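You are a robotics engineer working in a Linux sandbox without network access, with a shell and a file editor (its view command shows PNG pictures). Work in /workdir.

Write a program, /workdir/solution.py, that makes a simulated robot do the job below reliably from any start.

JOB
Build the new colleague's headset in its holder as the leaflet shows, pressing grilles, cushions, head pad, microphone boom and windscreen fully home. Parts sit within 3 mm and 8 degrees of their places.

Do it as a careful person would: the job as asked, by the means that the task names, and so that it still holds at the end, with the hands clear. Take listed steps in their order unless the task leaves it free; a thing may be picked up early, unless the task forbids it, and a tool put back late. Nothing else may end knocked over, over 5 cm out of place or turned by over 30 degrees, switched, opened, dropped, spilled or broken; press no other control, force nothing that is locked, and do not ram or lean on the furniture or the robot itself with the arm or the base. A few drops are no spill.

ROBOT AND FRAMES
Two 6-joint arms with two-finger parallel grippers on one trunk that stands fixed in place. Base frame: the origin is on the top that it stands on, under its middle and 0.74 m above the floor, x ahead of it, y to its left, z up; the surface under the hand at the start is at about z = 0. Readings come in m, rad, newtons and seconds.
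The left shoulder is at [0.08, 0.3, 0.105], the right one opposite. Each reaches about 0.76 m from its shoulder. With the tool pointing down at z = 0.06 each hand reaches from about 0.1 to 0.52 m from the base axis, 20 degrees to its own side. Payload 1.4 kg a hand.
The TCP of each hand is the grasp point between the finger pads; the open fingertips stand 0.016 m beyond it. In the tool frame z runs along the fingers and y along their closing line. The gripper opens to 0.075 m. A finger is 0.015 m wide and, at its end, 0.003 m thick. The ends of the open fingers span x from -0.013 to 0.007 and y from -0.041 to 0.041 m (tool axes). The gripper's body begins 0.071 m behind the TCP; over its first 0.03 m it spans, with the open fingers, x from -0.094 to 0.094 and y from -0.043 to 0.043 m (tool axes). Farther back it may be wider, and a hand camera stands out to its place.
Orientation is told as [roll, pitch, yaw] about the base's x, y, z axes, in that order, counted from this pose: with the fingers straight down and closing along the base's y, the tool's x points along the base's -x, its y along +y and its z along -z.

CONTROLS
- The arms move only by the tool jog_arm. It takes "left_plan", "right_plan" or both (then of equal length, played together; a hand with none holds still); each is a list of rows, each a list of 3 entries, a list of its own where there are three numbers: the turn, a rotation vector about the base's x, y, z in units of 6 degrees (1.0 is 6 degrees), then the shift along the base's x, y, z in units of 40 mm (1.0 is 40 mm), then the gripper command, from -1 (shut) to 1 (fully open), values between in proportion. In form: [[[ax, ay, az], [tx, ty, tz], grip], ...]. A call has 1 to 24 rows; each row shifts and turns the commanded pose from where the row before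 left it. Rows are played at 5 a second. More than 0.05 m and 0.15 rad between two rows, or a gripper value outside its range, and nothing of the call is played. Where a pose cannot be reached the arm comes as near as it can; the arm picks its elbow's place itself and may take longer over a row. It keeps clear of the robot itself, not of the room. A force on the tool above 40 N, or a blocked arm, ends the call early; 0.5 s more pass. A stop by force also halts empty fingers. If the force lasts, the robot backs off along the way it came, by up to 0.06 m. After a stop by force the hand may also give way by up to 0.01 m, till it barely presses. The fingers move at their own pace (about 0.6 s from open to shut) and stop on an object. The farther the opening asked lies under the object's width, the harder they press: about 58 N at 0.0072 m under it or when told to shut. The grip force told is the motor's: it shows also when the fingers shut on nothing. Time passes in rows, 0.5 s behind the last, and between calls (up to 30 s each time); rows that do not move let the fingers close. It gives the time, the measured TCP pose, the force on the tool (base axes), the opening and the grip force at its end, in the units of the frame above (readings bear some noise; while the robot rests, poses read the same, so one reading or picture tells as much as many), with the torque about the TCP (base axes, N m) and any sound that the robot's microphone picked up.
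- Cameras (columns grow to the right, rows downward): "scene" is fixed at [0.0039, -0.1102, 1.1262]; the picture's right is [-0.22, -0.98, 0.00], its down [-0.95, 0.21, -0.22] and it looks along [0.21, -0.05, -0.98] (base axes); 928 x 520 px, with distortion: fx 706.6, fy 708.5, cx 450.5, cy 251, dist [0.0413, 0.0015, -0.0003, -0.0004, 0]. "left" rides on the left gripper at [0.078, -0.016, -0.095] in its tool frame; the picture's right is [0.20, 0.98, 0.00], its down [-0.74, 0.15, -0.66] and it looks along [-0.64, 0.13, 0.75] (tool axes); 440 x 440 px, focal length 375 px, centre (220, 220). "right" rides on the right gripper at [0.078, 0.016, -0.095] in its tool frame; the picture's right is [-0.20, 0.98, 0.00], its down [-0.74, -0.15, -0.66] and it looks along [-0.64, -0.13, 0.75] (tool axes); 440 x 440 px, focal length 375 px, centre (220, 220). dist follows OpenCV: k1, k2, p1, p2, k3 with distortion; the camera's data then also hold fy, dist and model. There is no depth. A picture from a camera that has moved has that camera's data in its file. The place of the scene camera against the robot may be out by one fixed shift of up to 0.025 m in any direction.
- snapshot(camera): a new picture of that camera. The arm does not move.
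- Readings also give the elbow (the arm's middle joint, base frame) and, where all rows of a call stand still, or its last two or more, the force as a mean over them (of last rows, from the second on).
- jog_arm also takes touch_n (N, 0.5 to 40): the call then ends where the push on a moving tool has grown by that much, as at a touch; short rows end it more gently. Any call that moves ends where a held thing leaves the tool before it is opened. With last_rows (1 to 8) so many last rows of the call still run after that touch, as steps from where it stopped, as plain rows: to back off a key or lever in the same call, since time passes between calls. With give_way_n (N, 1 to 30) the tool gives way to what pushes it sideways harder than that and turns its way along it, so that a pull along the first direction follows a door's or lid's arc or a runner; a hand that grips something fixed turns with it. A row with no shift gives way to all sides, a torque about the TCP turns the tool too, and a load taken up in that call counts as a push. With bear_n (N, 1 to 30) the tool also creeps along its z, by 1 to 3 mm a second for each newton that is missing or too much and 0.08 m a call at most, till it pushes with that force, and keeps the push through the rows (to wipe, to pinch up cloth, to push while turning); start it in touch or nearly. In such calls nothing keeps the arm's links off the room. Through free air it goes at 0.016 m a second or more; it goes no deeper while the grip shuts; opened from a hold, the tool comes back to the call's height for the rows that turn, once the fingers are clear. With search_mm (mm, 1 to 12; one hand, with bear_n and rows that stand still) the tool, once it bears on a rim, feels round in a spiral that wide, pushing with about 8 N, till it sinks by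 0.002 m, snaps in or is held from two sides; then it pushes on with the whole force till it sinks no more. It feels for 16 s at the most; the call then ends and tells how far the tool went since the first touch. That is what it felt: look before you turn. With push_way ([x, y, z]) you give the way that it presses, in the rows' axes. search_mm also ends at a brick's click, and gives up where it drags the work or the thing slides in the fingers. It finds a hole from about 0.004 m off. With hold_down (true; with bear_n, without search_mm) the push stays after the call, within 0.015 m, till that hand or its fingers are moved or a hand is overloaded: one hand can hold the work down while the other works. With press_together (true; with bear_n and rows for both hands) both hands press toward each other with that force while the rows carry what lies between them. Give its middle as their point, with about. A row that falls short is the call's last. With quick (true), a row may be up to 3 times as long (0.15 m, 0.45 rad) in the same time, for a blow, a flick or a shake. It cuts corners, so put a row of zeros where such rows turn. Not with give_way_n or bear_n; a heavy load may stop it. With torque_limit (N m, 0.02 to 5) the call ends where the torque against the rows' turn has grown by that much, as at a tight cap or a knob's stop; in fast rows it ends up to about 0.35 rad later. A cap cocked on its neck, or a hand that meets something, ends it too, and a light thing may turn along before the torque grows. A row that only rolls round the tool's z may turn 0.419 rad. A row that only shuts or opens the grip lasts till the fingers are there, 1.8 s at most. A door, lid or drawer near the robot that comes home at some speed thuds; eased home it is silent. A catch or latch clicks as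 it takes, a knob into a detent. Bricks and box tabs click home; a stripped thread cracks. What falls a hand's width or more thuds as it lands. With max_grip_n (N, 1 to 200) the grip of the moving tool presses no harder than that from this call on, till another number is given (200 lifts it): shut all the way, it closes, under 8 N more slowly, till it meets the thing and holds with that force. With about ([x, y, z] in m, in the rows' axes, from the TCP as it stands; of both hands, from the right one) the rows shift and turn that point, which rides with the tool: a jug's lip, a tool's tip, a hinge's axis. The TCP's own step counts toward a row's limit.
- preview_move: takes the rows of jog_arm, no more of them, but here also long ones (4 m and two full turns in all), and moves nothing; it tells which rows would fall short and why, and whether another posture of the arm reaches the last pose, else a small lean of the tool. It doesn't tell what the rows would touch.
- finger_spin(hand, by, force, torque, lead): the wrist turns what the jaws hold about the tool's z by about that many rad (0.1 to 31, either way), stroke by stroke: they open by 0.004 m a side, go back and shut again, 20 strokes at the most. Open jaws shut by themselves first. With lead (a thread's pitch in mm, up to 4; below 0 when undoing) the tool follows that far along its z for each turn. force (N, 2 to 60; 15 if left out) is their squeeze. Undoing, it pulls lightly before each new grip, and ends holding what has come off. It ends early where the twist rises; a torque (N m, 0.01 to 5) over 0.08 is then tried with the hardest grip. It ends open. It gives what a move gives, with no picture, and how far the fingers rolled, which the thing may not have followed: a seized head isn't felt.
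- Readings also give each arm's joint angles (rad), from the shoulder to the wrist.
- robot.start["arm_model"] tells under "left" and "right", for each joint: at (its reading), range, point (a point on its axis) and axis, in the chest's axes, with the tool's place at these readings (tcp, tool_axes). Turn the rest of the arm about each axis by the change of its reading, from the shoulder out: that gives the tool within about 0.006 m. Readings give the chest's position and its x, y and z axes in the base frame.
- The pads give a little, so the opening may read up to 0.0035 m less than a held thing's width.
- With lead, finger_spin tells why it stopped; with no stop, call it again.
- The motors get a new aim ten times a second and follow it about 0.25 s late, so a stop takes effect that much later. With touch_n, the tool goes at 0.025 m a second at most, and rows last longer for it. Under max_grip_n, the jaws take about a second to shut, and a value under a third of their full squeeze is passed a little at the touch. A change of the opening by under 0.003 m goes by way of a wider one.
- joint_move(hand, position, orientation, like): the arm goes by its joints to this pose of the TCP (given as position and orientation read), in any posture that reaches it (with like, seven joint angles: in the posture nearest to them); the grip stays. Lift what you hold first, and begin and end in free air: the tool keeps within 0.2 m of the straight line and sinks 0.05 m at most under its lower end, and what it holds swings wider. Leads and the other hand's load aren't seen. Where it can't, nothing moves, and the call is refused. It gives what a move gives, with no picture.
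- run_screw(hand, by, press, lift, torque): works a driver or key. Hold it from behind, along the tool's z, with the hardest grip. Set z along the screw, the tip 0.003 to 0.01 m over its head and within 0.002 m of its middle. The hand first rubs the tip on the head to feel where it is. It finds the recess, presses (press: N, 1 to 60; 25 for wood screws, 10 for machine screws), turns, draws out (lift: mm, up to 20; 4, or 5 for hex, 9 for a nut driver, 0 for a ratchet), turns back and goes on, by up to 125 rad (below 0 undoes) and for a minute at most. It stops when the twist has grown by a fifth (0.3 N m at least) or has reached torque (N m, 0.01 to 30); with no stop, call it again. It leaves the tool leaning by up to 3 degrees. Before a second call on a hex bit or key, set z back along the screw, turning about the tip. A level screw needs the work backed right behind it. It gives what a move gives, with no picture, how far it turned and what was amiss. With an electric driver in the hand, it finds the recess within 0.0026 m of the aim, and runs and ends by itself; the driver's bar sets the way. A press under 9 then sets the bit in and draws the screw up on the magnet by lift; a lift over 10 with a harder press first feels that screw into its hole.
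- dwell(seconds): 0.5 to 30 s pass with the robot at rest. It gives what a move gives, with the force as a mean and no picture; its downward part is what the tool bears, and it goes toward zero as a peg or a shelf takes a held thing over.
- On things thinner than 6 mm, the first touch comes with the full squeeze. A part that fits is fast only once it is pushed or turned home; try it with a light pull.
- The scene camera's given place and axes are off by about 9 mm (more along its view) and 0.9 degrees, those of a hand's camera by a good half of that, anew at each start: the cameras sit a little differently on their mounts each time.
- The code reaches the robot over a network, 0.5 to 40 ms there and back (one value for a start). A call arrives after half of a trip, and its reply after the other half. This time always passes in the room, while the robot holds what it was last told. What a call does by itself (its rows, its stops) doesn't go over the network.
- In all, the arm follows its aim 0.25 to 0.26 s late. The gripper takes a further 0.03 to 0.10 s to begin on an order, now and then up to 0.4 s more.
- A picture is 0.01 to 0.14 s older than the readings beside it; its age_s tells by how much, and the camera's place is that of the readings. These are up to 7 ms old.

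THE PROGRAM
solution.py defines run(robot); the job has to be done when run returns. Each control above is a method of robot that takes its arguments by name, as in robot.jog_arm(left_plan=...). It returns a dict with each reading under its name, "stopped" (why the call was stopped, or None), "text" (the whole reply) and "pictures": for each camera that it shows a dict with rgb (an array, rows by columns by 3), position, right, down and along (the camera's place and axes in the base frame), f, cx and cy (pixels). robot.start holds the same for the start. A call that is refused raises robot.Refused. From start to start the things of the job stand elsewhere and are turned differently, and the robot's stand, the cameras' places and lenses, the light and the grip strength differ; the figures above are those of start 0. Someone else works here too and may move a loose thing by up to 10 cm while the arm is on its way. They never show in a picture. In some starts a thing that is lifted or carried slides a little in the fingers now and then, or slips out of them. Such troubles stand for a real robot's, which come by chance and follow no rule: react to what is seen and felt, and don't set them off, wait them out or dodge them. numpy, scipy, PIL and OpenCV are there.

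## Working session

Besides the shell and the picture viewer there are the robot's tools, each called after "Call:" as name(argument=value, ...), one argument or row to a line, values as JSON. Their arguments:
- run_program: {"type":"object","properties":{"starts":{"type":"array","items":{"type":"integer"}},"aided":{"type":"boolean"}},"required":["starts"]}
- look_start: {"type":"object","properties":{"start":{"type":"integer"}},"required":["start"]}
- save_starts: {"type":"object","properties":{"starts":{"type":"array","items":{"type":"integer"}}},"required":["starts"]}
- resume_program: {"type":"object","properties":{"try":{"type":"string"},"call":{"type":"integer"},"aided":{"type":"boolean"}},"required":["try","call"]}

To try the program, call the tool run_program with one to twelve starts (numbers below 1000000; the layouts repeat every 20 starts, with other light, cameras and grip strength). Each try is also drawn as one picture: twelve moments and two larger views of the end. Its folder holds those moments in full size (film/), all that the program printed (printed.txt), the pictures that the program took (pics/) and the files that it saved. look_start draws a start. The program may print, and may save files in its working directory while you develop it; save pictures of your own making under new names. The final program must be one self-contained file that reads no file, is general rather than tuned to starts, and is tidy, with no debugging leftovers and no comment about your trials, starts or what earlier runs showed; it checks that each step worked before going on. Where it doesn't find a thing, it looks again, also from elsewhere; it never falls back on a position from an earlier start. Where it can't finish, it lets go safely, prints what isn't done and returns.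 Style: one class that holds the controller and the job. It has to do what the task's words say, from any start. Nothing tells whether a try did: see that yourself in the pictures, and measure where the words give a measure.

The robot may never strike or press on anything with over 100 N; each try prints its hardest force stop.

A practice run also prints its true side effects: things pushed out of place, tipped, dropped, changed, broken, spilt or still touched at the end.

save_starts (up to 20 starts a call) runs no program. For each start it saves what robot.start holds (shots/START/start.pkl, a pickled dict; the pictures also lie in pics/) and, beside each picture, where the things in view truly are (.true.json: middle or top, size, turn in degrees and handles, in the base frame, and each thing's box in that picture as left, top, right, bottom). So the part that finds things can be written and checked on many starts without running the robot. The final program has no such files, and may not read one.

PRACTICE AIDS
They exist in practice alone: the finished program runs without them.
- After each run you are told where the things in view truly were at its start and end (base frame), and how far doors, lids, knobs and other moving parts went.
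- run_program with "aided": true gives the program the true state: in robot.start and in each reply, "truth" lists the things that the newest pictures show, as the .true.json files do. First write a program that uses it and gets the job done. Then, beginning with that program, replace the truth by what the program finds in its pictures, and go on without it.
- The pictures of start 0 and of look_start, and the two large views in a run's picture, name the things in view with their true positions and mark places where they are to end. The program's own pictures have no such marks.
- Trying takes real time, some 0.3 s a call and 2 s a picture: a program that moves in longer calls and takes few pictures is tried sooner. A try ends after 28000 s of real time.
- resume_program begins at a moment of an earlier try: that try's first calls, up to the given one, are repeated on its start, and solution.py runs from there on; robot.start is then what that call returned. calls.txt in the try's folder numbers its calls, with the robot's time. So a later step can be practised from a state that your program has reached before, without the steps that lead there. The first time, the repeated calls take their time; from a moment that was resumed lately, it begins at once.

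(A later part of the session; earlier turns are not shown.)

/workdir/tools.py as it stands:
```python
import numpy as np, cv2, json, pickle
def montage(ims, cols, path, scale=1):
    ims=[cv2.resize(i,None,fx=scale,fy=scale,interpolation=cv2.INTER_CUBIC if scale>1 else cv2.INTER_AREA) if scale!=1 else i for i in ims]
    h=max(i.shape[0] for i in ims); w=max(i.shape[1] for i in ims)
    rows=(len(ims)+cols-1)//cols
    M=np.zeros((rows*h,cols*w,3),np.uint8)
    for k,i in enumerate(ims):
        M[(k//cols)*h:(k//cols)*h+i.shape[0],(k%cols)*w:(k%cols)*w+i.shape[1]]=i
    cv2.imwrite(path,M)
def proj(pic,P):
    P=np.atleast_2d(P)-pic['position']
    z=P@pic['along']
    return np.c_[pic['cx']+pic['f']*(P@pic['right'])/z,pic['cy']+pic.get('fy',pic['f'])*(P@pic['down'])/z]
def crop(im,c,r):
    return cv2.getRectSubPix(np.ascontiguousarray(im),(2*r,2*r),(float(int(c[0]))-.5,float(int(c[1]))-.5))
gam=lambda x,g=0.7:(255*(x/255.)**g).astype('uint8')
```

```bash
cd /workdir; cat vis.py; cat kin.py; cat dev.py
```

```text
from types import SimpleNamespace as Record

import cv2
import numpy as np
from scipy.spatial.transform import Rotation

MM = 1e-3
DEG = np.pi / 180


# ---------------------------------------------------------------- poses

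def pose(p=(0, 0, 0), R=None):
    T = np.eye(4)
    T[:3, 3] = p
    if R is not None:
        T[:3, :3] = R
    return T


def turn(vector):
    return cv2.Rodrigues(np.asarray(vector, float))[0]


def turn_of(R):
    return Rotation.from_matrix(R).as_rotvec()


def flat(x, y, yaw=0.0, z=0.0):
    return pose((x, y, z), turn((0, 0, yaw)))


def inverse(T):
    return pose(-T[:3, :3].T @ T[:3, 3], T[:3, :3].T)


def carry(T, points):
    return np.asarray(points, float) @ T[:3, :3].T + T[:3, 3]


def nudge(T, step):
    """T shifted by step[:3] and turned about its own origin by step[3:], in the outer axes."""
    return pose(T[:3, 3] + step[:3], turn(step[3:]) @ T[:3, :3])


def step_between(A, B):
    return np.r_[B[:3, 3] - A[:3, 3], turn_of(B[:3, :3] @ A[:3, :3].T)]


def skew(v):
    return np.array([[0, -v[2], v[1]], [v[2], 0, -v[0]], [-v[1], v[0], 0]])


def spread(*sigmas):
    return np.diag(np.square(sigmas))


# ---------------------------------------------------------------- shapes

# A tone is the mix of log red, green and blue that is higher inside a piece than around it.
TONES = {"dark": (-.4, -.4, -.4), "light": (.4, .4, .4), "warm": (2, 0, -2), "green": (-1, 2, -1),
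         "blue": (-1.5, 0, 1.5), "red": (1.5, -1.5, 0), "orange": (1, 0, -1), "any": (0, 0, 0)}


def piece(points, tone, layer):
    """A convex piece given in mm. Pieces of one layer merge; a higher layer hides a lower one."""
    return Record(points=np.asarray(points, float) * MM, tone=tone, layer=layer)


def box(xs, ys, zs):
    return [(x, y, z) for x in xs for y in ys for z in zs]


def lathe(profile, centre=(0, 0, 0), axis=2, sides=48):
    """The rings (radius, height) of a round body."""
    a = np.arange(sides) * 2 * np.pi / sides
    rings = [np.c_[r * np.cos(a), r * np.sin(a), np.full(sides, h)] for r, h in profile]
    return np.roll(np.vstack(rings), axis - 2, axis=1) + centre


def placed(shape, T, lift=0):
    return [Record(points=carry(T, p.points), tone=p.tone, layer=p.layer + lift) for p in shape]


# ---------------------------------------------------------------- pictures

def pixels(view, points):
    """Pixels of points given in the camera's frame."""
    u = points[..., :2] / np.maximum(points[..., 2:], 0.01)
    return u * (1 + view.k * np.minimum((u * u).sum(-1, keepdims=True), 1)) * view.f + view.centre


def sample(image, at):
    at = at.astype(np.float32)
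    return cv2.remap(image, at[..., 0], at[..., 1], cv2.INTER_LINEAR, borderMode=cv2.BORDER_REPLICATE)


def paint(view, shape, T, grow=0):
    """Per pixel the highest layer of the shape that stands at T in the camera's frame."""
    image = np.zeros(view.rgb.shape[:2], np.uint8)
    for p in sorted(shape, key=lambda p: p.layer):
        uv = np.clip(pixels(view, carry(T, p.points)), -3000, 3000)
        cv2.fillConvexPoly(image, cv2.convexHull(np.int32(np.round(uv * 16))), int(p.layer), shift=4)
    return cv2.dilate(image, np.ones((2 * grow + 1,) * 2, np.uint8)) if grow else image


def outline(view, shape, T, hidden, spacing=3.0):
    """Visible points on the outlines of a shape, with their outward normals in the picture."""
    found = []
    for index, p in enumerate(shape):
        seen = carry(T, p.points)
        if p.tone is None or seen[:, 2].min() < 0.015:
            continue
        uv = pixels(view, seen)
        a = cv2.convexHull(uv.astype(np.float32), returnPoints=False).ravel()
        b = np.roll(a, -1)
        run = uv[b] - uv[a]
        length = np.hypot(*run.T) + 1e-9
        ends = np.cumsum(length)
        s = np.arange(spacing / 2, ends[-1], spacing)
        k = np.searchsorted(ends, s)
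        t = 1 - (ends[k] - s) / length[k]
        t = (t * seen[a[k], 2] / (t * seen[a[k], 2] + (1 - t) * seen[b[k], 2]))[:, None]
        found.append(np.c_[p.points[a[k]] * (1 - t) + p.points[b[k]] * t,
                           np.c_[run[k, 1], -run[k, 0]] / length[k, None],
                           np.tile((*TONES[p.tone], p.layer, index), (len(k), 1)), a[k], b[k], t])
    found = np.vstack(found) if found else np.zeros((0, 13))
    uv = pixels(view, carry(T, found[:, :3]))
    keep = ((uv > 4) & (uv < np.array(view.rgb.shape[1::-1]) - 5)).all(1)
    found, uv = found[keep], uv[keep]
    layers = paint(view, shape, T)
    inner, outer = (tuple(np.int32(np.round(uv + side * found[:, 3:5])).T[::-1]) for side in (-1, 2))
    found = found[(layers[inner] <= found[:, 8]) & (layers[outer] < found[:, 8]) & (hidden[inner] == 0)]
    return Record(points=found[:, :3], normal=found[:, 3:5], tone=found[:, 5:8], piece=found[:, 9].astype(int),
                  ref=found[:, 10:])


def edge_strength(view, uv, edge, reach):
    """How much the picture looks like each outline point's edge, at half-pixel steps along its normal."""
    s = np.arange(-2 * reach - 5, 2 * reach + 6) / 2
    line = uv[:, None] + s[None, :, None] * edge.normal[:, None]
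    along = edge.normal[:, None, ::-1] * (1, -1)
    colour = (sample(view.rgb, line) + sample(view.rgb, line + along) + sample(view.rgb, line - along)) / 3
    tone = np.einsum("nsc,nc->ns", np.log(colour + 10), edge.tone)
    gate = np.where(edge.tone.any(1)[:, None], np.clip((tone[:, :-10] - tone[:, 10:]) / 0.2, 0, 1), 0.7)
    slope = np.linalg.norm(colour[:, 6:-4] - colour[:, 4:-6], axis=2)
    level = (colour[:, :-10] + colour[:, 10:]).mean(2) / 2 + 25
    return slope / level, gate


def nearest_edges(view, uv, edge, sigma):
    """The offset along each normal to the likeliest edge, and a weight for it."""
    reach = int(np.clip(2.5 * sigma.max(), 3, 24))
    slope, gate = edge_strength(view, uv, edge, reach)
    s = np.arange(-2 * reach, 2 * reach + 1) / 2
    left, mid, right = slope[:, :-2], slope[:, 1:-1], slope[:, 2:]
    worth = (mid >= left) * (mid > right) * gate[:, 1:-1] * mid ** 2 / (mid ** 2 + 0.12 ** 2)
    best = (worth * np.sqrt(mid) * np.exp(-0.5 * (s[1:-1] / sigma[:, None]) ** 2)).argmax(1)
    left, mid, right, worth = (v[np.arange(len(best)), best] for v in (left, mid, right, worth))
    return s[best + 1] + np.clip(0.25 * (right - left) / np.maximum(2 * mid - left - right, 1e-6), -.5, .5), worth


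def fit(view, shape, camera, guess, prior, hidden, start=None, rounds=(8, 5, 3, 2, 1.2, 1.2)):
    """Fit a shape's outline to a picture. guess and camera are poses in one frame, prior is the
    covariance of a nudge of guess. Gives the pose, what the picture tells of it, and the share of
    the outline that lies on edges."""
    T = guess if start is None else start
    back, stiffness = inverse(camera), np.linalg.inv(prior)
    result = Record(pose=T, information=np.zeros((6, 6)), support=0.0, count=0)
    for width in rounds:
        edge = outline(view, shape, back @ T, hidden)
        if len(edge.points) < 12:
            break
        lever = edge.points @ T[:3, :3].T
        seen = carry(back, lever + T[:3, 3])
        across = edge.normal * view.f / seen[:, 2:]
        pull = np.c_[across, -(across * seen[:, :2]).sum(1) / seen[:, 2]] @ back[:3, :3]
        J = np.c_[pull, np.cross(lever, pull)]
        offset, worth = nearest_edges(view, pixels(view, seen), edge, np.full(len(J), float(width)))
        away, step = step_between(guess, T), np.zeros(6)
        for scale in (width, 0.7 * width, 0.5 * width):
            weight = worth / (1 + ((offset - J @ step) / scale) ** 2) ** 2 / (2 + width ** 2)
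            information = J.T @ (J * weight[:, None])
            step = np.linalg.solve(information + stiffness, J.T @ (weight * offset) - stiffness @ away)
        T = nudge(T, step)
        hit = worth * np.exp(-0.5 * ((offset - J @ step) / 0.8) ** 2)
        result = Record(pose=T, information=information, support=hit.mean(), count=len(hit), hit=hit, edge=edge)
    return result
import numpy as np
from scipy.spatial.transform import Rotation as Rot
R0=np.diag([-1.,1,-1])
def ori(rpy): return Rot.from_euler('xyz',rpy).as_matrix()@R0
def rpy(R): return Rot.from_matrix(R@R0).as_euler('xyz')
def rv(w):
    w=np.asarray(w,float); a=np.linalg.norm(w)
    if a<1e-12: return np.eye(3)
    k=w/a; K=np.array([[0,-k[2],k[1]],[k[2],0,-k[0]],[-k[1],k[0],0]])
    return np.eye(3)+np.sin(a)*K+(1-np.cos(a))*K@K
def lg(R): return Rot.from_matrix(R).as_rotvec()
J=[0,1,3,4,5,6]
class Arm:
    def __init__(s,start,h):
        m=start['arm_model'][h]; c=np.array(start['chest position'])
        s.at=np.array(m['at'])[J]; s.rng=np.array(m['range'])[J]
        s.pt=np.array(m['point'])[J]+c; s.ax=np.array(m['axis'])[J]; s.ax/=np.linalg.norm(s.ax,axis=1)[:,None]
        s.tcp=np.array(m['tcp'])+c; s.R=Rot.from_matrix(np.array(m['tool_axes']).T).as_matrix()
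    def fk(s,q):
        R=np.eye(3); t=np.zeros(3); P=[];A=[]
        for i in range(6):
            P.append(R@s.pt[i]+t); A.append(R@s.ax[i])
            r=rv(s.ax[i]*(q[i]-s.at[i]))
            t=t+R@(s.pt[i]-r@s.pt[i]); R=R@r
        return R@s.tcp+t,R@s.R,np.array(P),np.array(A)
    def ik(s,p,R,q0=None):
        if q0 is None:
            q0=s.at.copy(); b=s.pt[0]
            q0[0]=np.arctan2(p[1]-b[1],p[0]-b[0])*s.ax[0][2]
        q=np.array(q0,float)
        for k in range(60):
            pp,RR,P,A=s.fk(q)
            e=np.r_[p-pp,0.2*lg(R@RR.T)]
            if np.linalg.norm(e)<1e-5: break
            Jm=np.r_[np.cross(A,pp-P).T,0.2*A.T]
            d=np.linalg.solve(Jm.T@Jm+1e-5*np.eye(6),Jm.T@e)
            q+=d*min(1,0.4/np.abs(d).max())
        return q,np.linalg.norm(e),min((q-s.rng[:,0]).min(),(s.rng[:,1]-q).min())
from vis import *
from tools import montage,gam,crop
import pickle, json, kin
np.set_printoptions(precision=3,suppress=True,linewidth=200)
def mkview(pic):
    return Record(rgb=pic['rgb'].astype(np.float32),f=np.array([pic['f'],pic.get('fy',pic['f'])]),centre=np.array([pic['cx'],pic['cy']])-0.5,k=pic['dist'][0] if 'dist' in pic else 0.0,
        given=pose(pic['position'],Rotation.from_matrix(np.c_[pic['right'],pic['down'],pic['along']]).as_matrix()))
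def mount(h):
    s=1 if h=='right' else -1
    return pose((0.078,0.016*s,-0.095),Rotation.from_matrix(np.array([[-0.2018*s,0.9794,0],[-0.7395,-0.1524*s,-0.6557],[-0.6422,-0.1323*s,0.755]]).T).as_matrix())
def tool(s,h): return pose(s[h+'_position'],kin.ori(s[h+'_orientation']))
def draw(view,shape,T,hidden=None,scale=2,box=None,g=0.6):
    if hidden is None: hidden=np.zeros(view.rgb.shape[:2],np.uint8)
    e=outline(view,shape,T,hidden); uv=pixels(view,carry(T,e.points))
    im=cv2.resize(gam(view.rgb[...,::-1],g),None,fx=scale,fy=scale,interpolation=cv2.INTER_CUBIC)
    for u in uv: cv2.circle(im,tuple(int(v) for v in np.round(((u+0.5)*scale-0.5)*4)),3,(255,0,255),-1,shift=2)
    if box is not None:
        c=(uv.min(0)+uv.max(0))/2 if len(uv) else (220,220)
        im=crop(im,np.array(c)*scale,box)
    return im
def bundle(obs,make,par,sig,rounds=(4,3,2,1.5,1.2,1.2,1.2),verbose=True):
    """obs: records view,camera,guess,prior,pose,hidden,(arg); make(par,obs)->shape; refines par (dict) and poses"""
    keys=[k for k in par if sig.get(k,sig['*'])>0]; p0=np.array([par[k] for k in keys],float); S=np.array([sig.get(k,sig['*']) for k in keys])
    for width in rounds:
        H=np.diag(1/S**2); g=(p0-np.array([par[k] for k in keys]))/S**2; back=[]; tot=[]
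        for o in obs:
            shape=make(par,o); bk=inverse(o.camera); T=o.pose
            e=outline(o.view,shape,bk@T,o.hidden)
            if len(e.points)<12: back.append(None); continue
            lever=e.points@T[:3,:3].T; seen=carry(bk,lever+T[:3,3]); ac=e.normal*o.view.f/seen[:,2:]
            pull=np.c_[ac,-(ac*seen[:,:2]).sum(1)/seen[:,2]]@bk[:3,:3]; J=np.c_[pull,np.cross(lever,pull)]
            off,w=nearest_edges(o.view,pixels(o.view,seen),e,np.full(len(J),float(width)))
            base=np.r_[0,np.cumsum([len(p.points) for p in shape])][e.piece]; a=base+e.ref[:,0].astype(int); b=base+e.ref[:,1].astype(int); t=e.ref[:,2:]
            V=np.vstack([p.points for p in shape]); G=np.zeros((len(J),len(keys)))
            for j,k in enumerate(keys):
                d=(np.vstack([p.points for p in make({**par,k:par[k]+1e-3},o)])-V)/1e-3
                G[:,j]=((d[a]*(1-t)+d[b]*t)@T[:3,:3].T*pull).sum(1)
            tot.append((w*np.exp(-.5*(off/.8)**2)).mean()); o.support=tot[-1]
            w=w/(1+(off/(0.7*width))**2)**2/(2+width**2)
            K=np.linalg.inv(o.prior); A=J.T@(J*w[:,None])+K; B=J.T@(G*w[:,None]); ga=J.T@(w*off)-K@step_between(o.guess,T); Ai=np.linalg.inv(A)
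            H+=G.T@(G*w[:,None])-B.T@Ai@B; g+=G.T@(w*off)-B.T@Ai@ga; back.append((Ai,B,ga)); o.information=A-K
        d=np.linalg.solve(H,g)
        for k,v in zip(keys,d): par[k]+=v
        for o,bb in zip(obs,back):
            if bb is not None: o.pose=nudge(o.pose,bb[0]@(bb[2]-bb[1]@d))
    sd=np.sqrt(np.diag(np.linalg.inv(H)))
    if verbose: print('support %.2f'%np.mean(tot),' '.join('%s=%.2f(%.2f)'%(k,par[k],s) for k,s in zip(keys,sd)))
    return par
```

```bash
cd /workdir; cat fitfinger.py; cat fitholder.py; cat fitparts.py; cat explib.py; cat tools.py; cat solution.py; python -c "
import pickle
for f in ['finger','holder','parts']:
    d=pickle.load(open(f+'.pkl','rb')); print(f, type(d)); print(d if not isinstance(d,(list,tuple)) else d[0])
"
```

```text
from dev import *
import glob
from scipy.optimize import least_squares
par=dict(t0=2.9,z1=-11.4,x1=7.5,t1=6.65,xo1=7.3,b1=-28,z2=-38,x2=10,t2=16,xo2=10,b2=-51,xb=-6,g2=1,gb1=0.2,gb2=2,g0=0,xt=6)
def make(p,o):
    out=[]
    for s in (-1,1):
        tip=[(6,p['g0'],16),(p['xb'],p['g0'],16),(p['xt'],p['t0'],16),(p['xb'],2,16)]
        mid=[(p['x1'],0,p['z1']),(p['xo1'],p['t1'],p['z1']),(p['b1'],p['gb1'],p['z1']),(p['b1'],3,p['z1'])]
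        top=[(p['x2'],p['g2'],p['z2']),(p['xo2'],p['t2'],p['z2']),(p['b2'],p['gb2'],p['z2']),(p['b2'],10,p['z2'])]
        root=[(14,0,-52),(14,21,-52),(-90,0,-52),(-90,10,-52)]
        for a,tone in ((tip+mid,'dark'),(mid+top,'dark'),(top+root,None)):
            out.append(piece((np.array(a)+(0,o.width*500,0))*(1,s,1),tone,1))
    return out
if __name__=='__main__':
  _,M=pickle.load(open('finger.pkl','rb')); obs=[]; hid=np.zeros((440,440),np.uint8); hid[340:]=1
  for f in sorted(glob.glob('runs/008*/log.pkl')):
    s=f.split('start')[1].split('/')[0]
    for l in pickle.load(open(f,'rb'))['log']:
        h=l['h']; obs.append(Record(view=mkview(l['pic']),h=h,name=s+h[0],width=l['state'][h+'_gripper_width']))
  names=sorted({o.name for o in obs}); keys=[k for k in par if k not in('z2','x2','g2')]
  # joint fit: one mount per (start, hand)
  for n in names:
    d=step_between(mount('left' if n[-1]=='l' else 'right'),M[n])
    for i in range(6): par[f'm{n}{i}']=d[i]*1000
  def mk(p,o):
    return placed(make(p,o),inverse(nudge(mount(o.h),np.array([p[f'm{o.name}{i}'] for i in range(6)])/1000)))
  for o in obs: o.camera=np.eye(4); o.guess=o.pose=np.eye(4); o.prior=spread(*[1e-6]*6); o.hidden=hid
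  sig={'*':2,'z2':0,'x2':0,'g2':0,'x1':0.7,'gb1':.3,'g0':.3,'xb':.3,'xt':.3,**{f'm{n}{i}':5 for n in names for i in range(6)}}
  par=bundle(obs,mk,par,sig,rounds=(6,4,3,2,1.5,1.2,1.2,1.2,1.2),verbose=False)
  print({k:round(float(v),2) for k,v in par.items() if k[0]!='m'})
  for n in names: print(n,np.array([par[f'm{n}{i}'] for i in range(6)]).round(1),[(o.width,round(float(o.support),2)) for o in obs if o.name==n])
  for n in names: M[n]=nudge(mount('left' if n[-1]=='l' else 'right'),np.array([par[f'm{n}{i}'] for i in range(6)])/1000)
  pickle.dump((par,M),open('finger.pkl','wb'))
  X=[]
  for s in range(20):
    st=pickle.load(open(f'shots/{s}/start.pkl','rb'))
    for h in ('left','right'):
        f=fit(mkview(st['pictures'][h]),make(par,Record(width=.075)),mount(h),np.eye(4),spread(.005,.005,.005,.01,.01,.01),hid,start=mount(h)@inverse(M[f'{s}{h[0]}']))
        X.append(step_between(mount(h),inverse(f.pose)@mount(h))*1000)
  print(np.mean(X,0),np.std(X,0))
from dev import *
import fitfinger
FP,MOUNTS=pickle.load(open('finger.pkl','rb'))
def fingers(width): return fitfinger.make(FP,Record(width=width))
par=dict(R=29,zb=44,Rn=24.2,zn=51,Ri=21,pi=18.5,po=22,pw=2.5,zp=52,si=15.5,zs=46,rz=37,rw=3,gx=8.6,gy=12.6,bx=7,by=13,dz=33.3,ring=3.5,hz=37.5,pinr=3,pinx=15.5,piny=30,pinz=39,sw=7.5,sx=-45,sz0=31,sz1=45,px0=-35,px1=170,py=92,pz=30,pz0=0,bt=2,bz=50,bz0=30,bev=1.5)
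B=[(35,58),(53,70),(77,77),(103,80.5),(118,77.5),(131,70),(143,58),(151,43),(153.5,28)]
for i,(a,b) in enumerate(B): par[f'bx{i}']=a; par[f'by{i}']=b
def make(p,o=None):
    e=p['bev']
    out=[piece(box((p['px0'],p['px1']),(-p['py']+e,p['py']-e),(p['pz0'],p['pz']-e))+box((p['px0']+e,p['px1']-e),(-p['py'],p['py']),(p['pz0'],p['pz']-e))+box((p['px0']+e,p['px1']-e),(-p['py']+e,p['py']-e),(p['pz'],)),'warm',1)]
    for s in (-1,1):
        out.append(piece(lathe([(p['R'],30),(p['R'],p['zb'])],(0,50*s,0)),'dark',2))
        out.append(piece(lathe([(p['Rn'],44),(p['Rn'],p['zn'])],(0,50*s,0)),'dark',2))
        out.append(piece(lathe([(p['Rn'],p['zn'])],(0,50*s,0)),'light',3))
        out.append(piece(lathe([(p['Ri'],p['zn'])],(0,50*s,0)),'dark',4))
        cam=(inverse(o.pose)@o.camera)[:3,3]*1000
        def vis(P):
            P=np.mean(P,0); q=P+(cam-P)*(51-P[2])/(cam[2]-P[2]); return np.hypot(q[0],q[1]-50*s)<18
        for a in (1,3,5,7):
            T=flat(0,50*s,a*np.pi/4)
            out.append(piece(carry(T,box((p['pi'],p['po']),(-p['pw'],p['pw']),(p['zp'],))),'light',7))
            out.append(piece(carry(T,box((p['si'],p['pi']),(-p['pw'],p['pw']),(p['zs'],))),'light',6))
        X,Y=(p['gx'],p['gy']) if s>0 else (p['bx'],p['by'])
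        for k in (-1,1):
            for P in (box((k*X,k*(X+p['rw'])),(50*s-8,50*s+8),(p['rz'],)),box((-5,5),(50*s+k*Y,50*s+k*(Y+p['rw'])),(p['rz'],))):
                out.append(piece(P,'light' if vis(P) else None,5))
        P=lathe([(3,p['dz'])],(0,50*s,0),sides=16); out.append(piece(P,('green' if s>0 else 'blue') if vis(P) else None,5))
    if cam[0]<-70: out.append(piece(lathe([(p['ring'],p['sx'])],(0,50,p['hz']),axis=0,sides=24),'light',3))
    out.append(piece(box((p['sx'],-25),(50-p['sw'],50+p['sw']),(p['sz0'],p['sz1'])),'dark',2))
    c=np.array([(p[f'bx{i}'],p[f'by{i}']) for i in range(len(B))]); c=np.r_[c,c[::-1]*(1,-1)]
    for a,b in zip(c,c[1:]):
        n=np.array([b[1]-a[1],a[0]-b[0]]); n*=p['bt']/np.hypot(*n)
        out.append(piece([(*(q+k*n),z) for q in (a,b) for k in (-1,1) for z in (p['bz0'],p['bz'])],'dark',2))
    return out
if __name__=='__main__':
  D=pickle.load(open('runs/004_start0/log.pkl','rb')); L=D['log']; PO=pickle.load(open('poses0.pkl','rb'))
  obs=[]; M=MOUNTS['0r']; print(step_between(mount('right'),M)*1000)
  for k,l in enumerate(L):
    v=mkview(l['pic']); hid=paint(v,fingers(.075),inverse(M),3); G=flat(0.2755,-0.1)
    obs.append(Record(view=v,camera=pose(*PO[k]),guess=G,pose=G,prior=spread(.002,.002,.002,.005,.005,.005),hidden=hid,state=l['state']))
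  old,st=pickle.load(open('holder.pkl','rb'))
  for k in old:
    if k[:2] in('bx','by') and len(k)==3 or k in('py','px0','px1'): par[k]=old[k]
  for o,t in zip(obs,st): o.pose=o.camera@inverse(t[1])
  par=bundle(obs,make,par,{'*':2,'px1':6,'py':4,'px0':4,'bev':0,'bz0':0,'pz':0,'pinr':0,'pinx':0,'piny':0,'pinz':0,**{f'bx{i}':1 for i in range(4)}},rounds=(4,3,3,2,2,1.5,1.2,1.2,1.2,1.2,1.2,1.2))
  print([round(float(o.support),2) for o in obs])
  pickle.dump((par,[(o.state,inverse(o.pose)@o.camera,o.information,o.pose) for o in obs]),open('holder.pkl','wb'))
  montage([crop(draw(o.view,make(par,o),inverse(o.camera)@o.pose,o.hidden,scale=4),4*pixels(o.view,carry(inverse(o.camera)@o.pose,(-.005,y,.04))),290) for o,y in ((obs[2],-.05),(obs[8],.05),(obs[16],.05))],3,'v/a.png')
from dev import *
import fitholder, sys
from fitholder import fingers, MOUNTS
def rbox(xs,ys,zs,r):
    a=np.array([(i,j,k) for i in (-1,1) for j in (-1,1) for k in (-1,1)]); c=np.array(box(xs,ys,zs))-a*r
    return np.vstack([c+a*r*np.array(d)/np.linalg.norm(d) for d in ((1,0,0),(0,1,0),(0,0,1),(1,1,0),(1,0,1),(0,1,1),(1,1,1))])
def board(p,o=None): 
    b=((-p['a'],p['a']),(-p['b'],p['b']))
    return [piece(box((-12,12),(-8,8),(0,p['t'])),'green',1),piece(box(*b,(p['t'],p['h'])),'green',1),piece(box(*b,(p['h'],)),'light',2)]+[piece(box((s*p['g0'],s*p['g1']),(-p['gw'],p['gw']),(p['gz'],)),None,0) for s in (-1,1)]
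def battery(p,o=None): return [piece(rbox((-12.5,12.5),(-p['b'],p['b']),(0,p['h']),p['r']),'blue',1)]
def speaker(p,o=None): return [piece(lathe([(18,p['z0']),(18,p['z1']),(p['r1'],11)]),'any',1),piece(lathe([(p['ri'],p['zi'])]),'orange',2)]
def grille(p,o=None):
    out=[piece(lathe([(p['r0'],0),(25.5,p['z1']),(p['r1'],10)]),'any',1)]
    for n,r,ph in ((1,0,0),(6,p['h1'],0),(12,p['h2'],p['p2']),(18,p['h3'],p['p3'])):
        for k in range(n):
            a=ph*DEG+k*2*np.pi/n; out.append(piece(lathe([(p['hr'],10)],(r*np.cos(a),r*np.sin(a),0),sides=10),'dark',2))
    return out
def cushion(p,o=None): return [piece(lathe([(p['r0'],0),(p['r1'],4),(29,12),(p['r2'],18),(p['r3'],22),(p['r4'],25),(22,26)]),'dark',1)]
def pad(p,o=None): return [piece(box((-p['gl'],p['gl']),(p['g0'],p['g1']),(p['gz'],24)),'any',2),piece(box((-p['gl'],p['gl']),(p['w0'],p['g1']),(p['wz'],24)),'any',2),piece(rbox((-26,26),(-11.5,p['y1']),(0,p['rz']),p['r']),'red',2)]
def boom(p,o=None): return [piece(lathe([(p['rj'],p['j0']),(p['rj'],p['j1']),(0.6,64.5)],axis=0,sides=16),'any',1),piece(lathe([(p['rg0'],p['g0']),(6,p['g1']),(6,p['j0'])],axis=0,sides=24),'dark',2),
    piece(lathe([(p['rt'],p['m1']),(p['rt'],p['g0'])],axis=0,sides=16),'any',1),piece(lathe([(p['re'],-64.5),(p['rm'],p['m0']),(p['rm'],p['m2']),(p['rt']+.5,p['m1'])],axis=0,sides=24),'any',2)]
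def windscreen(p,o=None): return [piece(lathe([(p['r0'],-15),(p['r1'],-13),(p['r2'],-10),(p['r3'],-6),(11.5,-1),(p['r4'],5),(p['r5'],10),(p['r6'],p['e'])],axis=0,sides=32),'orange',1),piece(lathe([(p['ri'],p['e'])],axis=0,sides=24),'dark' if (inverse(o.pose)@o.camera)[0,3]>0.03 else None,2)]
PARTS={'radio board':(board,dict(a=7.5,b=6,t=1.6,h=11,g0=8.5,g1=11,gw=5,gz=2),0),'headset battery':(battery,dict(b=6.5,h=11,r=.8),0),
'speaker':(speaker,dict(z0=.5,z1=10,r1=17.3,ri=16,zi=11),0),'speaker grille':(grille,dict(r0=25.5,z1=8.5,r1=24,h1=5,h2=10,h3=15,p2=0,p3=0,hr=1.2),0),
'ear cushion':(cushion,dict(r0=28,r1=29,r2=29,r3=27.8,r4=25),0),'head pad':(pad,dict(gl=25,g0=-1,g1=11.5,gz=21.5,w0=8.5,wz=1,y1=2,rz=23.5,r=3),0),
'microphone boom':(boom,dict(rj=1.75,j0=50.5,j1=61,rg0=4,g0=22,g1=27,rt=3.3,m1=-41,m2=-45,m0=-62,rm=5.5,re=4),.006),'foam windscreen':(windscreen,dict(r0=3,r1=7,r2=9.5,r3=11,r4=11.2,r5=10.3,r6=8.5,e=15,ri=6),.0113)}
if __name__=='__main__':
  L=pickle.load(open('runs/005_start0/log.pkl','rb'))['log']; A=kin.Arm(pickle.load(open('shots/0/start.pkl','rb')),'right'); ims=[]; out={}
  for name,(make,par,z) in PARTS.items():
    obs=[]
    for k,l in enumerate(L):
        if l['tag']!=name or k in (25,27,28,29,31,32,34,35,36): continue
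        h=l['h']; v=mkview(l['pic']); M=MOUNTS['0'+h[0]]; T=tool(l['state'],h)
        if h=='right':
            q=np.array(l['state']['right_joint angles'])[kin.J]; p,R,_,_=A.fk(q); p1,R1,_,_=A.fk(q+np.array([3.3,5.4,.7,6.2,2.1,29.6])/1000); T=nudge(T,np.r_[p1-p,turn_of(R1@R.T)])
        t=min([t for t in l['truth'] if t['name']==name],key=lambda t:np.linalg.norm(t['centre']-T[:3,3])); hid=paint(v,fingers(.075),inverse(M),3)
        o=Record(view=v,camera=T@M,hidden=hid,prior=spread(.008,.008,.004,*[.01 if h=='right' else .04]*2,.15)); best=None
        for yaw in (range(0,60,10) if 'grille' in name else (0,90,180,270) if name[-3:] in('pad','oom','een') else (0,)):
          for dx in (-.008,0,.008):
            for dy in (-.008,0,.008):
                o.guess=flat(*t['centre'][:2],(t['yaw']+yaw)*DEG,z); o.pose=nudge(o.guess,np.array([dx,dy,0,0,0,0]))
                f=fit(v,make(par,o),o.camera,o.guess,o.prior,hid,start=o.pose,rounds=(10,8,5,3,2,1.5))
                if f.count>40 and (best is None or f.support>best[0].support): best=(f,o.guess,yaw)
        o.pose,o.guess=best[0].pose,best[1]; obs.append(o); print(k,best[2],round(best[0].support,2),end=' | ')
    print(name); out[name]=bundle(obs,make,par,{'*':1.5,'p2':5,'p3':5,'g0':3,'g1':3,'m1':3,'m2':3},rounds=(4,3,3,2,2,1.5,1.2,1.2,1.2))
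    for o in (obs[0],obs[-1]):
        sc={'microphone boom':1,'ear cushion':2,'speaker grille':3,'head pad':3,'speaker':4}.get(name,5)
        ims.append(draw(o.view,make(par,o),inverse(o.camera)@o.pose,o.hidden,scale=sc,box=210))
  montage(ims,4,'v/a.png'); pickle.dump(out,open('parts.pkl','wb'))
import sys; sys.path.insert(0,'/workdir')
from kin import *
import pickle, time
np.set_printoptions(precision=4,suppress=True,linewidth=200)
class X:
    def __init__(s,robot):
        s.r=robot; s.last=robot.start; s.g={'left':1,'right':1}; s.log=[]
        st=robot.start if 'arm_model' in robot.start else pickle.load(open('/workdir/shots/0/start.pkl','rb'))
        s.arm={h:Arm(st,h) for h in ('left','right')}
    def pose(s,h): return np.array(s.last[h+'_position']),ori(s.last[h+'_orientation'])
    def q(s,h): return np.array(s.last[h+'_joint angles'])[J]
    def jog(s,h,d,w=(0,0,0),n=1,**kw):
        rows=[[list(np.array(w)/n/np.radians(6)),list(np.array(d)/n/0.04),s.g[h]]]*n
        s.last=s.r.jog_arm(**{h+'_plan':rows},**kw); return s.last
    def go(s,h,p,R,**kw):
        p0,Rc=s.pose(h)
        q,e,m=s.arm[h].ik(np.array(p),R)
        if e>1e-3 or m<0: print('UNREACH',p,e,m); return None
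        d=np.array(p)-p0; w=lg(R@Rc.T)
        n=int(max(1,np.ceil(np.linalg.norm(d)/0.03),np.ceil(np.linalg.norm(w)/0.12)))
        r=s.jog(h,d,w,min(n,24),**kw)
        if r['stopped']: print('STOP',r['stopped'])
        return r
    def snap(s,h,tag=''):
        r=s.r.snapshot(camera=h); p=r['pictures'][h]
        s.log.append(dict(tag=tag,h=h,pic=p,state={k:v for k,v in s.last.items() if k not in('pictures','text')},truth=r.get('truth')))
        return p
    def save(s): pickle.dump(dict(log=s.log,start=s.r.start),open('log.pkl','wb'))
import numpy as np, cv2, json, pickle
def montage(ims, cols, path, scale=1):
    ims=[cv2.resize(i,None,fx=scale,fy=scale,interpolation=cv2.INTER_CUBIC if scale>1 else cv2.INTER_AREA) if scale!=1 else i for i in ims]
    h=max(i.shape[0] for i in ims); w=max(i.shape[1] for i in ims)
    rows=(len(ims)+cols-1)//cols
    M=np.zeros((rows*h,cols*w,3),np.uint8)
    for k,i in enumerate(ims):
        M[(k//cols)*h:(k//cols)*h+i.shape[0],(k%cols)*w:(k%cols)*w+i.shape[1]]=i
    cv2.imwrite(path,M)
def proj(pic,P):
    P=np.atleast_2d(P)-pic['position']
    z=P@pic['along']
    return np.c_[pic['cx']+pic['f']*(P@pic['right'])/z,pic['cy']+pic.get('fy',pic['f'])*(P@pic['down'])/z]
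def crop(im,c,r):
    return cv2.getRectSubPix(np.ascontiguousarray(im),(2*r,2*r),(float(int(c[0]))-.5,float(int(c[1]))-.5))
gam=lambda x,g=0.7:(255*(x/255.)**g).astype('uint8')
import sys; sys.path.insert(0,'/workdir')
from explib import *
def run(robot):
    x=X(robot); h='right'; A=x.arm[h]; out=[]
    x.g[h]=-1
    x.go(h,[0.35,-0.1,0.10],ori([0,0,0.5]))
    P=np.array([0.35,-0.1,0.055]); R=ori([0,0,0.5])
    x.last=robot.joint_move(hand=h,position=list(P),orientation=[0,0,0.5])
    def step(d,w=(0,0,0),**kw):
        nonlocal P,R
        P=P+np.array(d)/1000; R=rv(w)@R
        r=x.jog(h,np.array(d)/1000,w,n=2,**kw)
        if not kw: r=x.jog(h,[0,0,0],n=2)
        qc=A.ik(P,R,x.q(h))[0]; q=x.q(h); p,_,PP,AA=A.fk(q)
        tau=np.cross(AA,p-PP)@r[h+'_ft_force']+AA@r[h+'_wrist_torque']
        out.append((qc-q,tau))
        print(d,((x.pose(h)[0]-P)*1000).round(1),((qc-q)*1000).round().astype(int),r[h+'_ft_force'],r['stopped'])
    for k in range(7): step([0,0,-5])
    for d in ([6,0,0],[-12,0,0],[6,6,0],[0,-12,0],[0,6,0]): step(d)
    step([0,0,0],[0.03,0,0]); step([0,0,0],[-0.06,0,0]); step([0,0,0],[0.03,0,0])
    x.snap(h); 
    step([0,0,45]); step([0,0,-30],touch_n=4); step([0,0,30]); step([0,0,-5])
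    D=np.array(out)
    for j in range(6): print(j,np.polyfit(D[:15,0,j],D[:15,1,j],1).round(2),np.corrcoef(D[:15,0,j],D[:15,1,j])[0,1].round(2))
    x.save()
finger <class 'tuple'>
{'t0': np.float64(2.9155712665271127), 'z1': np.float64(-10.956766953622214), 'x1': np.float64(7.166570806004959), 't1': np.float64(7.597671216374073), 'xo1': np.float64(6.42632797681491), 'b1': np.float64(-28.550957177751982), 'z2': -38, 'x2': 10, 't2': np.float64(18.53441031728838), 'xo2': np.float64(6.894052928627293), 'b2': np.float64(-52.47410900916981), 'xb': np.float64(-6.0268450495969645), 'g2': 1, 'gb1': np.float64(0.7134862556079665), 'gb2': np.float64(2.7132302605313776), 'g0': np.float64(0.10186598557857204), 'xt': np.float64(6.22280756456299), 'm0l0': np.float64(-4.2793333150625585), 'm0l1': np.float64(1.2276467367753559), 'm0l2': np.float64(10.42249638090696), 'm0l3': np.float64(0.8705355977852142), 'm0l4': np.float64(-17.716579339001072), 'm0l5': np.float64(2.2314258529966295), 'm0r0': np.float64(6.0921352254536245), 'm0r1': np.float64(0.10533389445530346), 'm0r2': np.float64(3.2907724667972715), 'm0r3': np.float64(-2.935781929387459), 'm0r4': np.float64(7.455744116166417), 'm0r5': np.float64(-2.269157116474635), 'm11l0': np.float64(4.820144255973785), 'm11l1': np.float64(3.934264733093889), 'm11l2': np.float64(-10.912863032088092), 'm11l3': np.float64(0.9590121638977085), 'm11l4': np.float64(-11.308522109841755), 'm11l5': np.float64(-5.698621013215752), 'm11r0': np.float64(-2.3586622959919312), 'm11r1': np.float64(2.4225795791610727), 'm11r2': np.float64(1.0772740375527012), 'm11r3': np.float64(8.87673488157142), 'm11r4': np.float64(-3.6819849676937078), 'm11r5': np.float64(0.9488231878451424), 'm18l0': np.float64(-6.191046300129439), 'm18l1': np.float64(1.5046746713856574), 'm18l2':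 np.float64(3.2435488248902993), 'm18l3': np.float64(8.91670809400371), 'm18l4': np.float64(-5.263181842769002), 'm18l5': np.float64(1.3893244097866804), 'm18r0': np.float64(4.651326029206183), 'm18r1': np.float64(-1.7491376452668528), 'm18r2': np.float64(-3.4347478797140343), 'm18r3': np.float64(2.073156201782799), 'm18r4': np.float64(-4.982362909769946), 'm18r5': np.float64(-6.606042350427573)}
holder <class 'tuple'>
{'R': np.float64(28.79731768202124), 'zb': np.float64(44.326997190347186), 'Rn': np.float64(25.49162001629022), 'zn': np.float64(50.02015722125298), 'Ri': np.float64(22.332651497440995), 'pi': np.float64(18.380723920500195), 'po': np.float64(22.579891895384193), 'pw': np.float64(2.575765174355544), 'zp': np.float64(50.02493855578168), 'si': np.float64(15.93171084072297), 'zs': np.float64(45.99615545917092), 'rz': np.float64(36.82348038492088), 'rw': np.float64(2.9926431562945175), 'gx': np.float64(8.347227912290837), 'gy': np.float64(12.395652256569756), 'bx': np.float64(6.891813595557982), 'by': np.float64(12.938002212767636), 'dz': np.float64(34.16430396662549), 'ring': np.float64(2.9826228103782455), 'hz': np.float64(37.092411754111886), 'pinr': 3, 'pinx': 15.5, 'piny': 30, 'pinz': 39, 'sw': np.float64(7.5021096016604885), 'sx': np.float64(-46.55738101543818), 'sz0': np.float64(31.12582520986074), 'sz1': np.float64(43.545829985165426), 'px0': np.float64(-35.97540012472692), 'px1': np.float64(167.27198635385147), 'py': np.float64(99.60795510223682), 'pz': 30, 'pz0': np.float64(1.4169414685174258), 'bt': np.float64(2.3216885740604813), 'bz': np.float64(50.744459519121456), 'bz0': 30, 'bev': 1.5, 'bx0': np.float64(35.65479841088626), 'by0': np.float64(58.33148721757818), 'bx1': np.float64(53.60433931118636), 'by1': np.float64(68.81846655076735), 'bx2': np.float64(77.49643048594388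), 'by2': np.float64(76.89098210447878), 'bx3': np.float64(102.964195132547), 'by3': np.float64(79.93570539641783), 'bx4': np.float64(117.37396729562103), 'by4': np.float64(77.62647527617659), 'bx5': np.float64(131.79879887644395), 'by5': np.float64(70.18950848807867), 'bx6': np.float64(143.52449308089643), 'by6': np.float64(57.77561455744506), 'bx7': np.float64(150.13821590593216), 'by7': np.float64(42.848154479404414), 'bx8': np.float64(151.74947002226418), 'by8': np.float64(28.873947806441112)}
parts <class 'dict'>
{'radio board': {'a': np.float64(7.435788773794591), 'b': np.float64(6.0418437858223335), 't': np.float64(1.7904279244800063), 'h': np.float64(10.81107359728469), 'g0': np.float64(8.5), 'g1': np.float64(11.0), 'gw': np.float64(5.0), 'gz': np.float64(2.0)}, 'headset battery': {'b': np.float64(6.581247037565324), 'h': np.float64(10.943201256316474), 'r': np.float64(1.5849906499272841)}, 'speaker': {'z0': np.float64(0.9130630851467623), 'z1': np.float64(9.284424930337801), 'r1': np.float64(17.461699473571347), 'ri': np.float64(15.690214228577876), 'zi': np.float64(11.482782174890035)}, 'speaker grille': {'r0': np.float64(25.664042014980193), 'z1': np.float64(8.51933267026709), 'r1': np.float64(23.69034976824141), 'h1': np.float64(4.730788890655678), 'h2': np.float64(9.420246603694444), 'h3': np.float64(14.098203746365252), 'p2': np.float64(-0.7702546581437271), 'p3': np.float64(-0.7725382283271399), 'hr': np.float64(1.23637950005615)}, 'ear cushion': {'r0': np.float64(28.72932960588905), 'r1': np.float64(28.905437735969027), 'r2': np.float64(29.091443714040732), 'r3': np.float64(28.329671251203337), 'r4': np.float64(25.69742273140192)}, 'head pad': {'gl': np.float64(25.204960317368425), 'g0': np.float64(-0.5396932205696929), 'g1': np.float64(11.56352841734213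), 'gz': np.float64(21.48711522775413), 'w0': np.float64(8.39869407328733), 'wz': np.float64(1.0071458475685864), 'y1': np.float64(2.5782560080786454), 'rz': np.float64(23.645291104122634), 'r': np.float64(3.6157974313923718)}, 'microphone boom': {'rj': np.float64(0.97131973050509), 'j0': np.float64(50.389492947136496), 'j1': np.float64(60.88148531804301), 'rg0': np.float64(3.629177204557652), 'g0': np.float64(22.35348876004818), 'g1': np.float64(26.634480133372694), 'rt': np.float64(2.5881418664638502), 'm1': np.float64(-41.010009305031105), 'm2': np.float64(-44.247446938119516), 'm0': np.float64(-62.043291040884334), 'rm': np.float64(5.45922997598609), 're': np.float64(4.128230500143298)}, 'foam windscreen': {'r0': np.float64(3.221272633903371), 'r1': np.float64(6.808111092303585), 'r2': np.float64(9.407935257591427), 'r3': np.float64(10.798415546310595), 'r4': np.float64(11.160197515020037), 'r5': np.float64(10.841801912652675), 'r6': np.float64(8.841628592054779), 'e': np.float64(14.182961752999459), 'ri': np.float64(6.984888165517405)}}
```

View /workdir/start0/pics/000_scene.png

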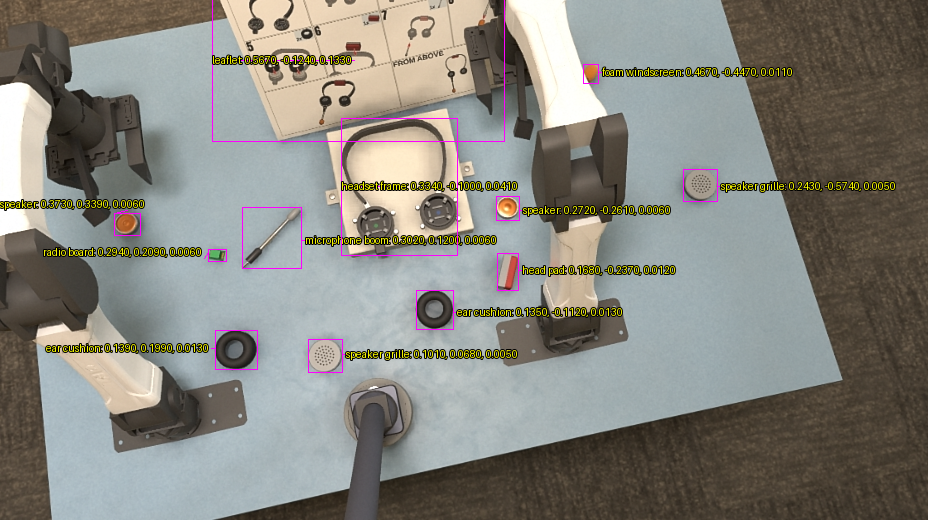

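```bash
cd /workdir; ls runs; ls runs/001*/ runs/002*/ runs/003*/ | head -60; ls runs/00[1-3]*/pics | head -80; ls v pics; cat shots/0/pics/000_scene.true.json | head -c 2500
```

```text
002_start1
003_start0
004_start0
005_start0
006_start1
006_start4
007_start14
008_start0
008_start11
008_start18
009_start0
runs/002_start1/:
pics

runs/003_start0/:
calls.txt
film
film.png
pics
printed.txt
solution.py
runs/002_start1/pics:
000_left.json
000_left.png
000_right.json
000_right.png
000_scene.json
000_scene.png

runs/003_start0/pics:
000_left.json
000_left.png
000_right.json
000_right.png
000_scene.json
000_scene.png
003_right.json
003_right.png
005_right.json
005_right.png
008_right.json
008_right.png
010_right.json
010_right.png
012_right.json
012_right.png
014_right.json
014_right.png
016_right.json
016_right.png
019_right.json
019_right.png
021_right.json
021_right.png
023_right.json
023_right.png
025_right.json
025_right.png
028_right.json
028_right.png
pics:

v:
sc0.png
sc12.png
sc16.png
sc4.png
sc8.png
{"time_s": 0.0, "things": [{"name": "radio board", "centre": [0.294, 0.209, 0.006], "size": [0.024, 0.016, 0.011], "yaw": 70.0, "tilt": 0, "foot_top_z": [0.0, 0.011], "box": [208, 249, 226, 261]}, {"name": "headset battery", "centre": [0.373, -0.406, 0.006], "size": [0.025, 0.013, 0.011], "yaw": 91.0, "tilt": 0, "foot_top_z": [0.0, 0.011]}, {"name": "speaker", "centre": [0.373, 0.339, 0.006], "size": [0.036, 0.036, 0.011], "yaw": 99.0, "tilt": 0, "foot_top_z": [0.0, 0.011], "box": [114, 213, 140, 235]}, {"name": "speaker", "centre": [0.272, -0.261, 0.006], "size": [0.036, 0.036, 0.011], "yaw": 34.0, "tilt": 0, "foot_top_z": [0.0, 0.011], "box": [496, 196, 519, 220]}, {"name": "speaker grille", "centre": [0.101, 0.068, 0.005], "size": [0.051, 0.051, 0.01], "yaw": 65.0,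 "tilt": 0, "foot_top_z": [0.0, 0.01], "box": [308, 339, 342, 372]}, {"name": "ear cushion", "centre": [0.139, 0.199, 0.013], "size": [0.058, 0.058, 0.026], "yaw": -45.0, "tilt": 0, "foot_top_z": [0.0, 0.026], "box": [215, 330, 257, 369]}, {"name": "speaker grille", "centre": [0.243, -0.574, 0.005], "size": [0.051, 0.051, 0.01], "yaw": -105.0, "tilt": 0, "foot_top_z": [0.0, 0.01], "box": [683, 169, 717, 201]}, {"name": "ear cushion", "centre": [0.135, -0.112, 0.013], "size": [0.058, 0.058, 0.026], "yaw": -117.0, "tilt": 0, "foot_top_z": [0.0, 0.026], "box": [416, 290, 453, 329]}, {"name": "head pad", "centre": [0.168, -0.237, 0.012], "size": [0.052, 0.023, 0.024], "yaw": -25.0, "tilt": 0, "foot_top_z": [0.0, 0.024], "box": [497, 253, 518, 290]}, {"name": "microphone boom", "centre": [0.302, 0.12, 0.006], "size": [0.012, 0.012, 0.129], "yaw": 36.0, "tilt": 90, "foot_top_z": [-0.002, 0.013], "box": [242, 207, 301, 268]}, {"name": "foam windscreen", "centre": [0.467, -0.447, 0.011], "size": [0.023, 0.023, 0.03], "yaw": 38.0, "tilt": 90, "foot_top_z": [-0.004, 0.026], "box": [583, 64, 598, 83]}, {"name": "headset frame", "centre": [0.334, -0.1, 0.041], "size": [0.165, 0.202, 0.022], "yaw": -90.0, "tilt": 0, "foot_top_z": [0.03, 0.052], "box": [341, 118, 457, 255]}, {"name": "leaflet", "centre": [0.567, -0.124, 0.133], "size": [0.42, 0.193, 0.265], "yaw": -88.0, "tilt": 0, "foot_top_z": [0.0, 0.265], "box": [212, -20, 504, 141]}]}ls: cannot access 'runs/001*/': No such file or directory
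```

```bash
cd /workdir; rm -f v/*.png; python -c "
from tools import *
import glob
fs=sorted(glob.glob('runs/003_start0/pics/*_right.png'))[1:]
montage([cv2.imread(f) for f in fs],4,'v/a.png',0.7)"
```

```text
(no output)
```

View /workdir/v/a.png

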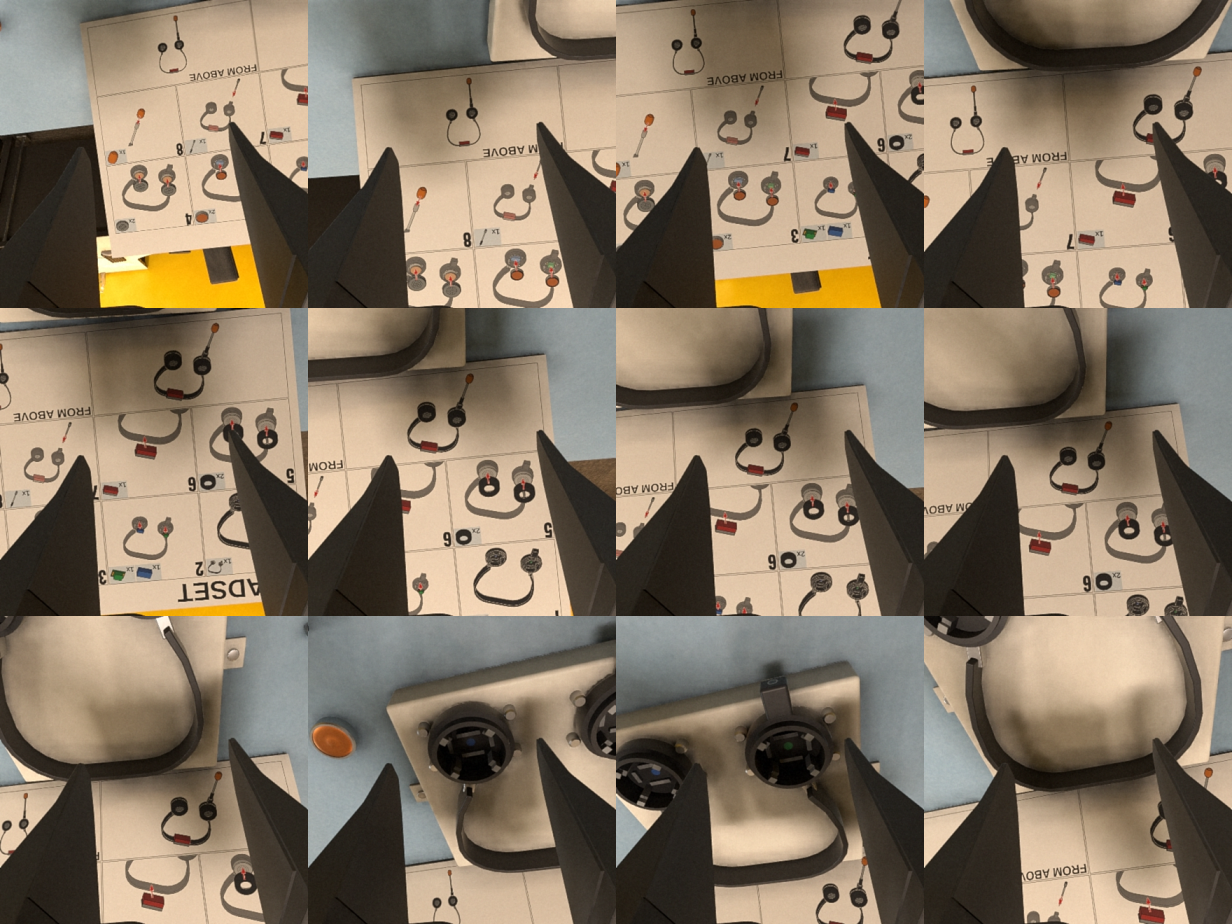

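```bash
cd /workdir; rm -f v/*.png; python -c "
from tools import *
import glob
fs=sorted(glob.glob('runs/003_start0/pics/*_right.png'))[1:]
I=[cv2.imread(f) for f in fs]
montage([crop(I[3],(282,262),50)[::-1,::-1],crop(I[1],(220,195),50)[::-1,::-1],crop(I[5],(185,165),50)[::-1,::-1]],3,'v/a.png',4)"
```

```text
(no output)
```

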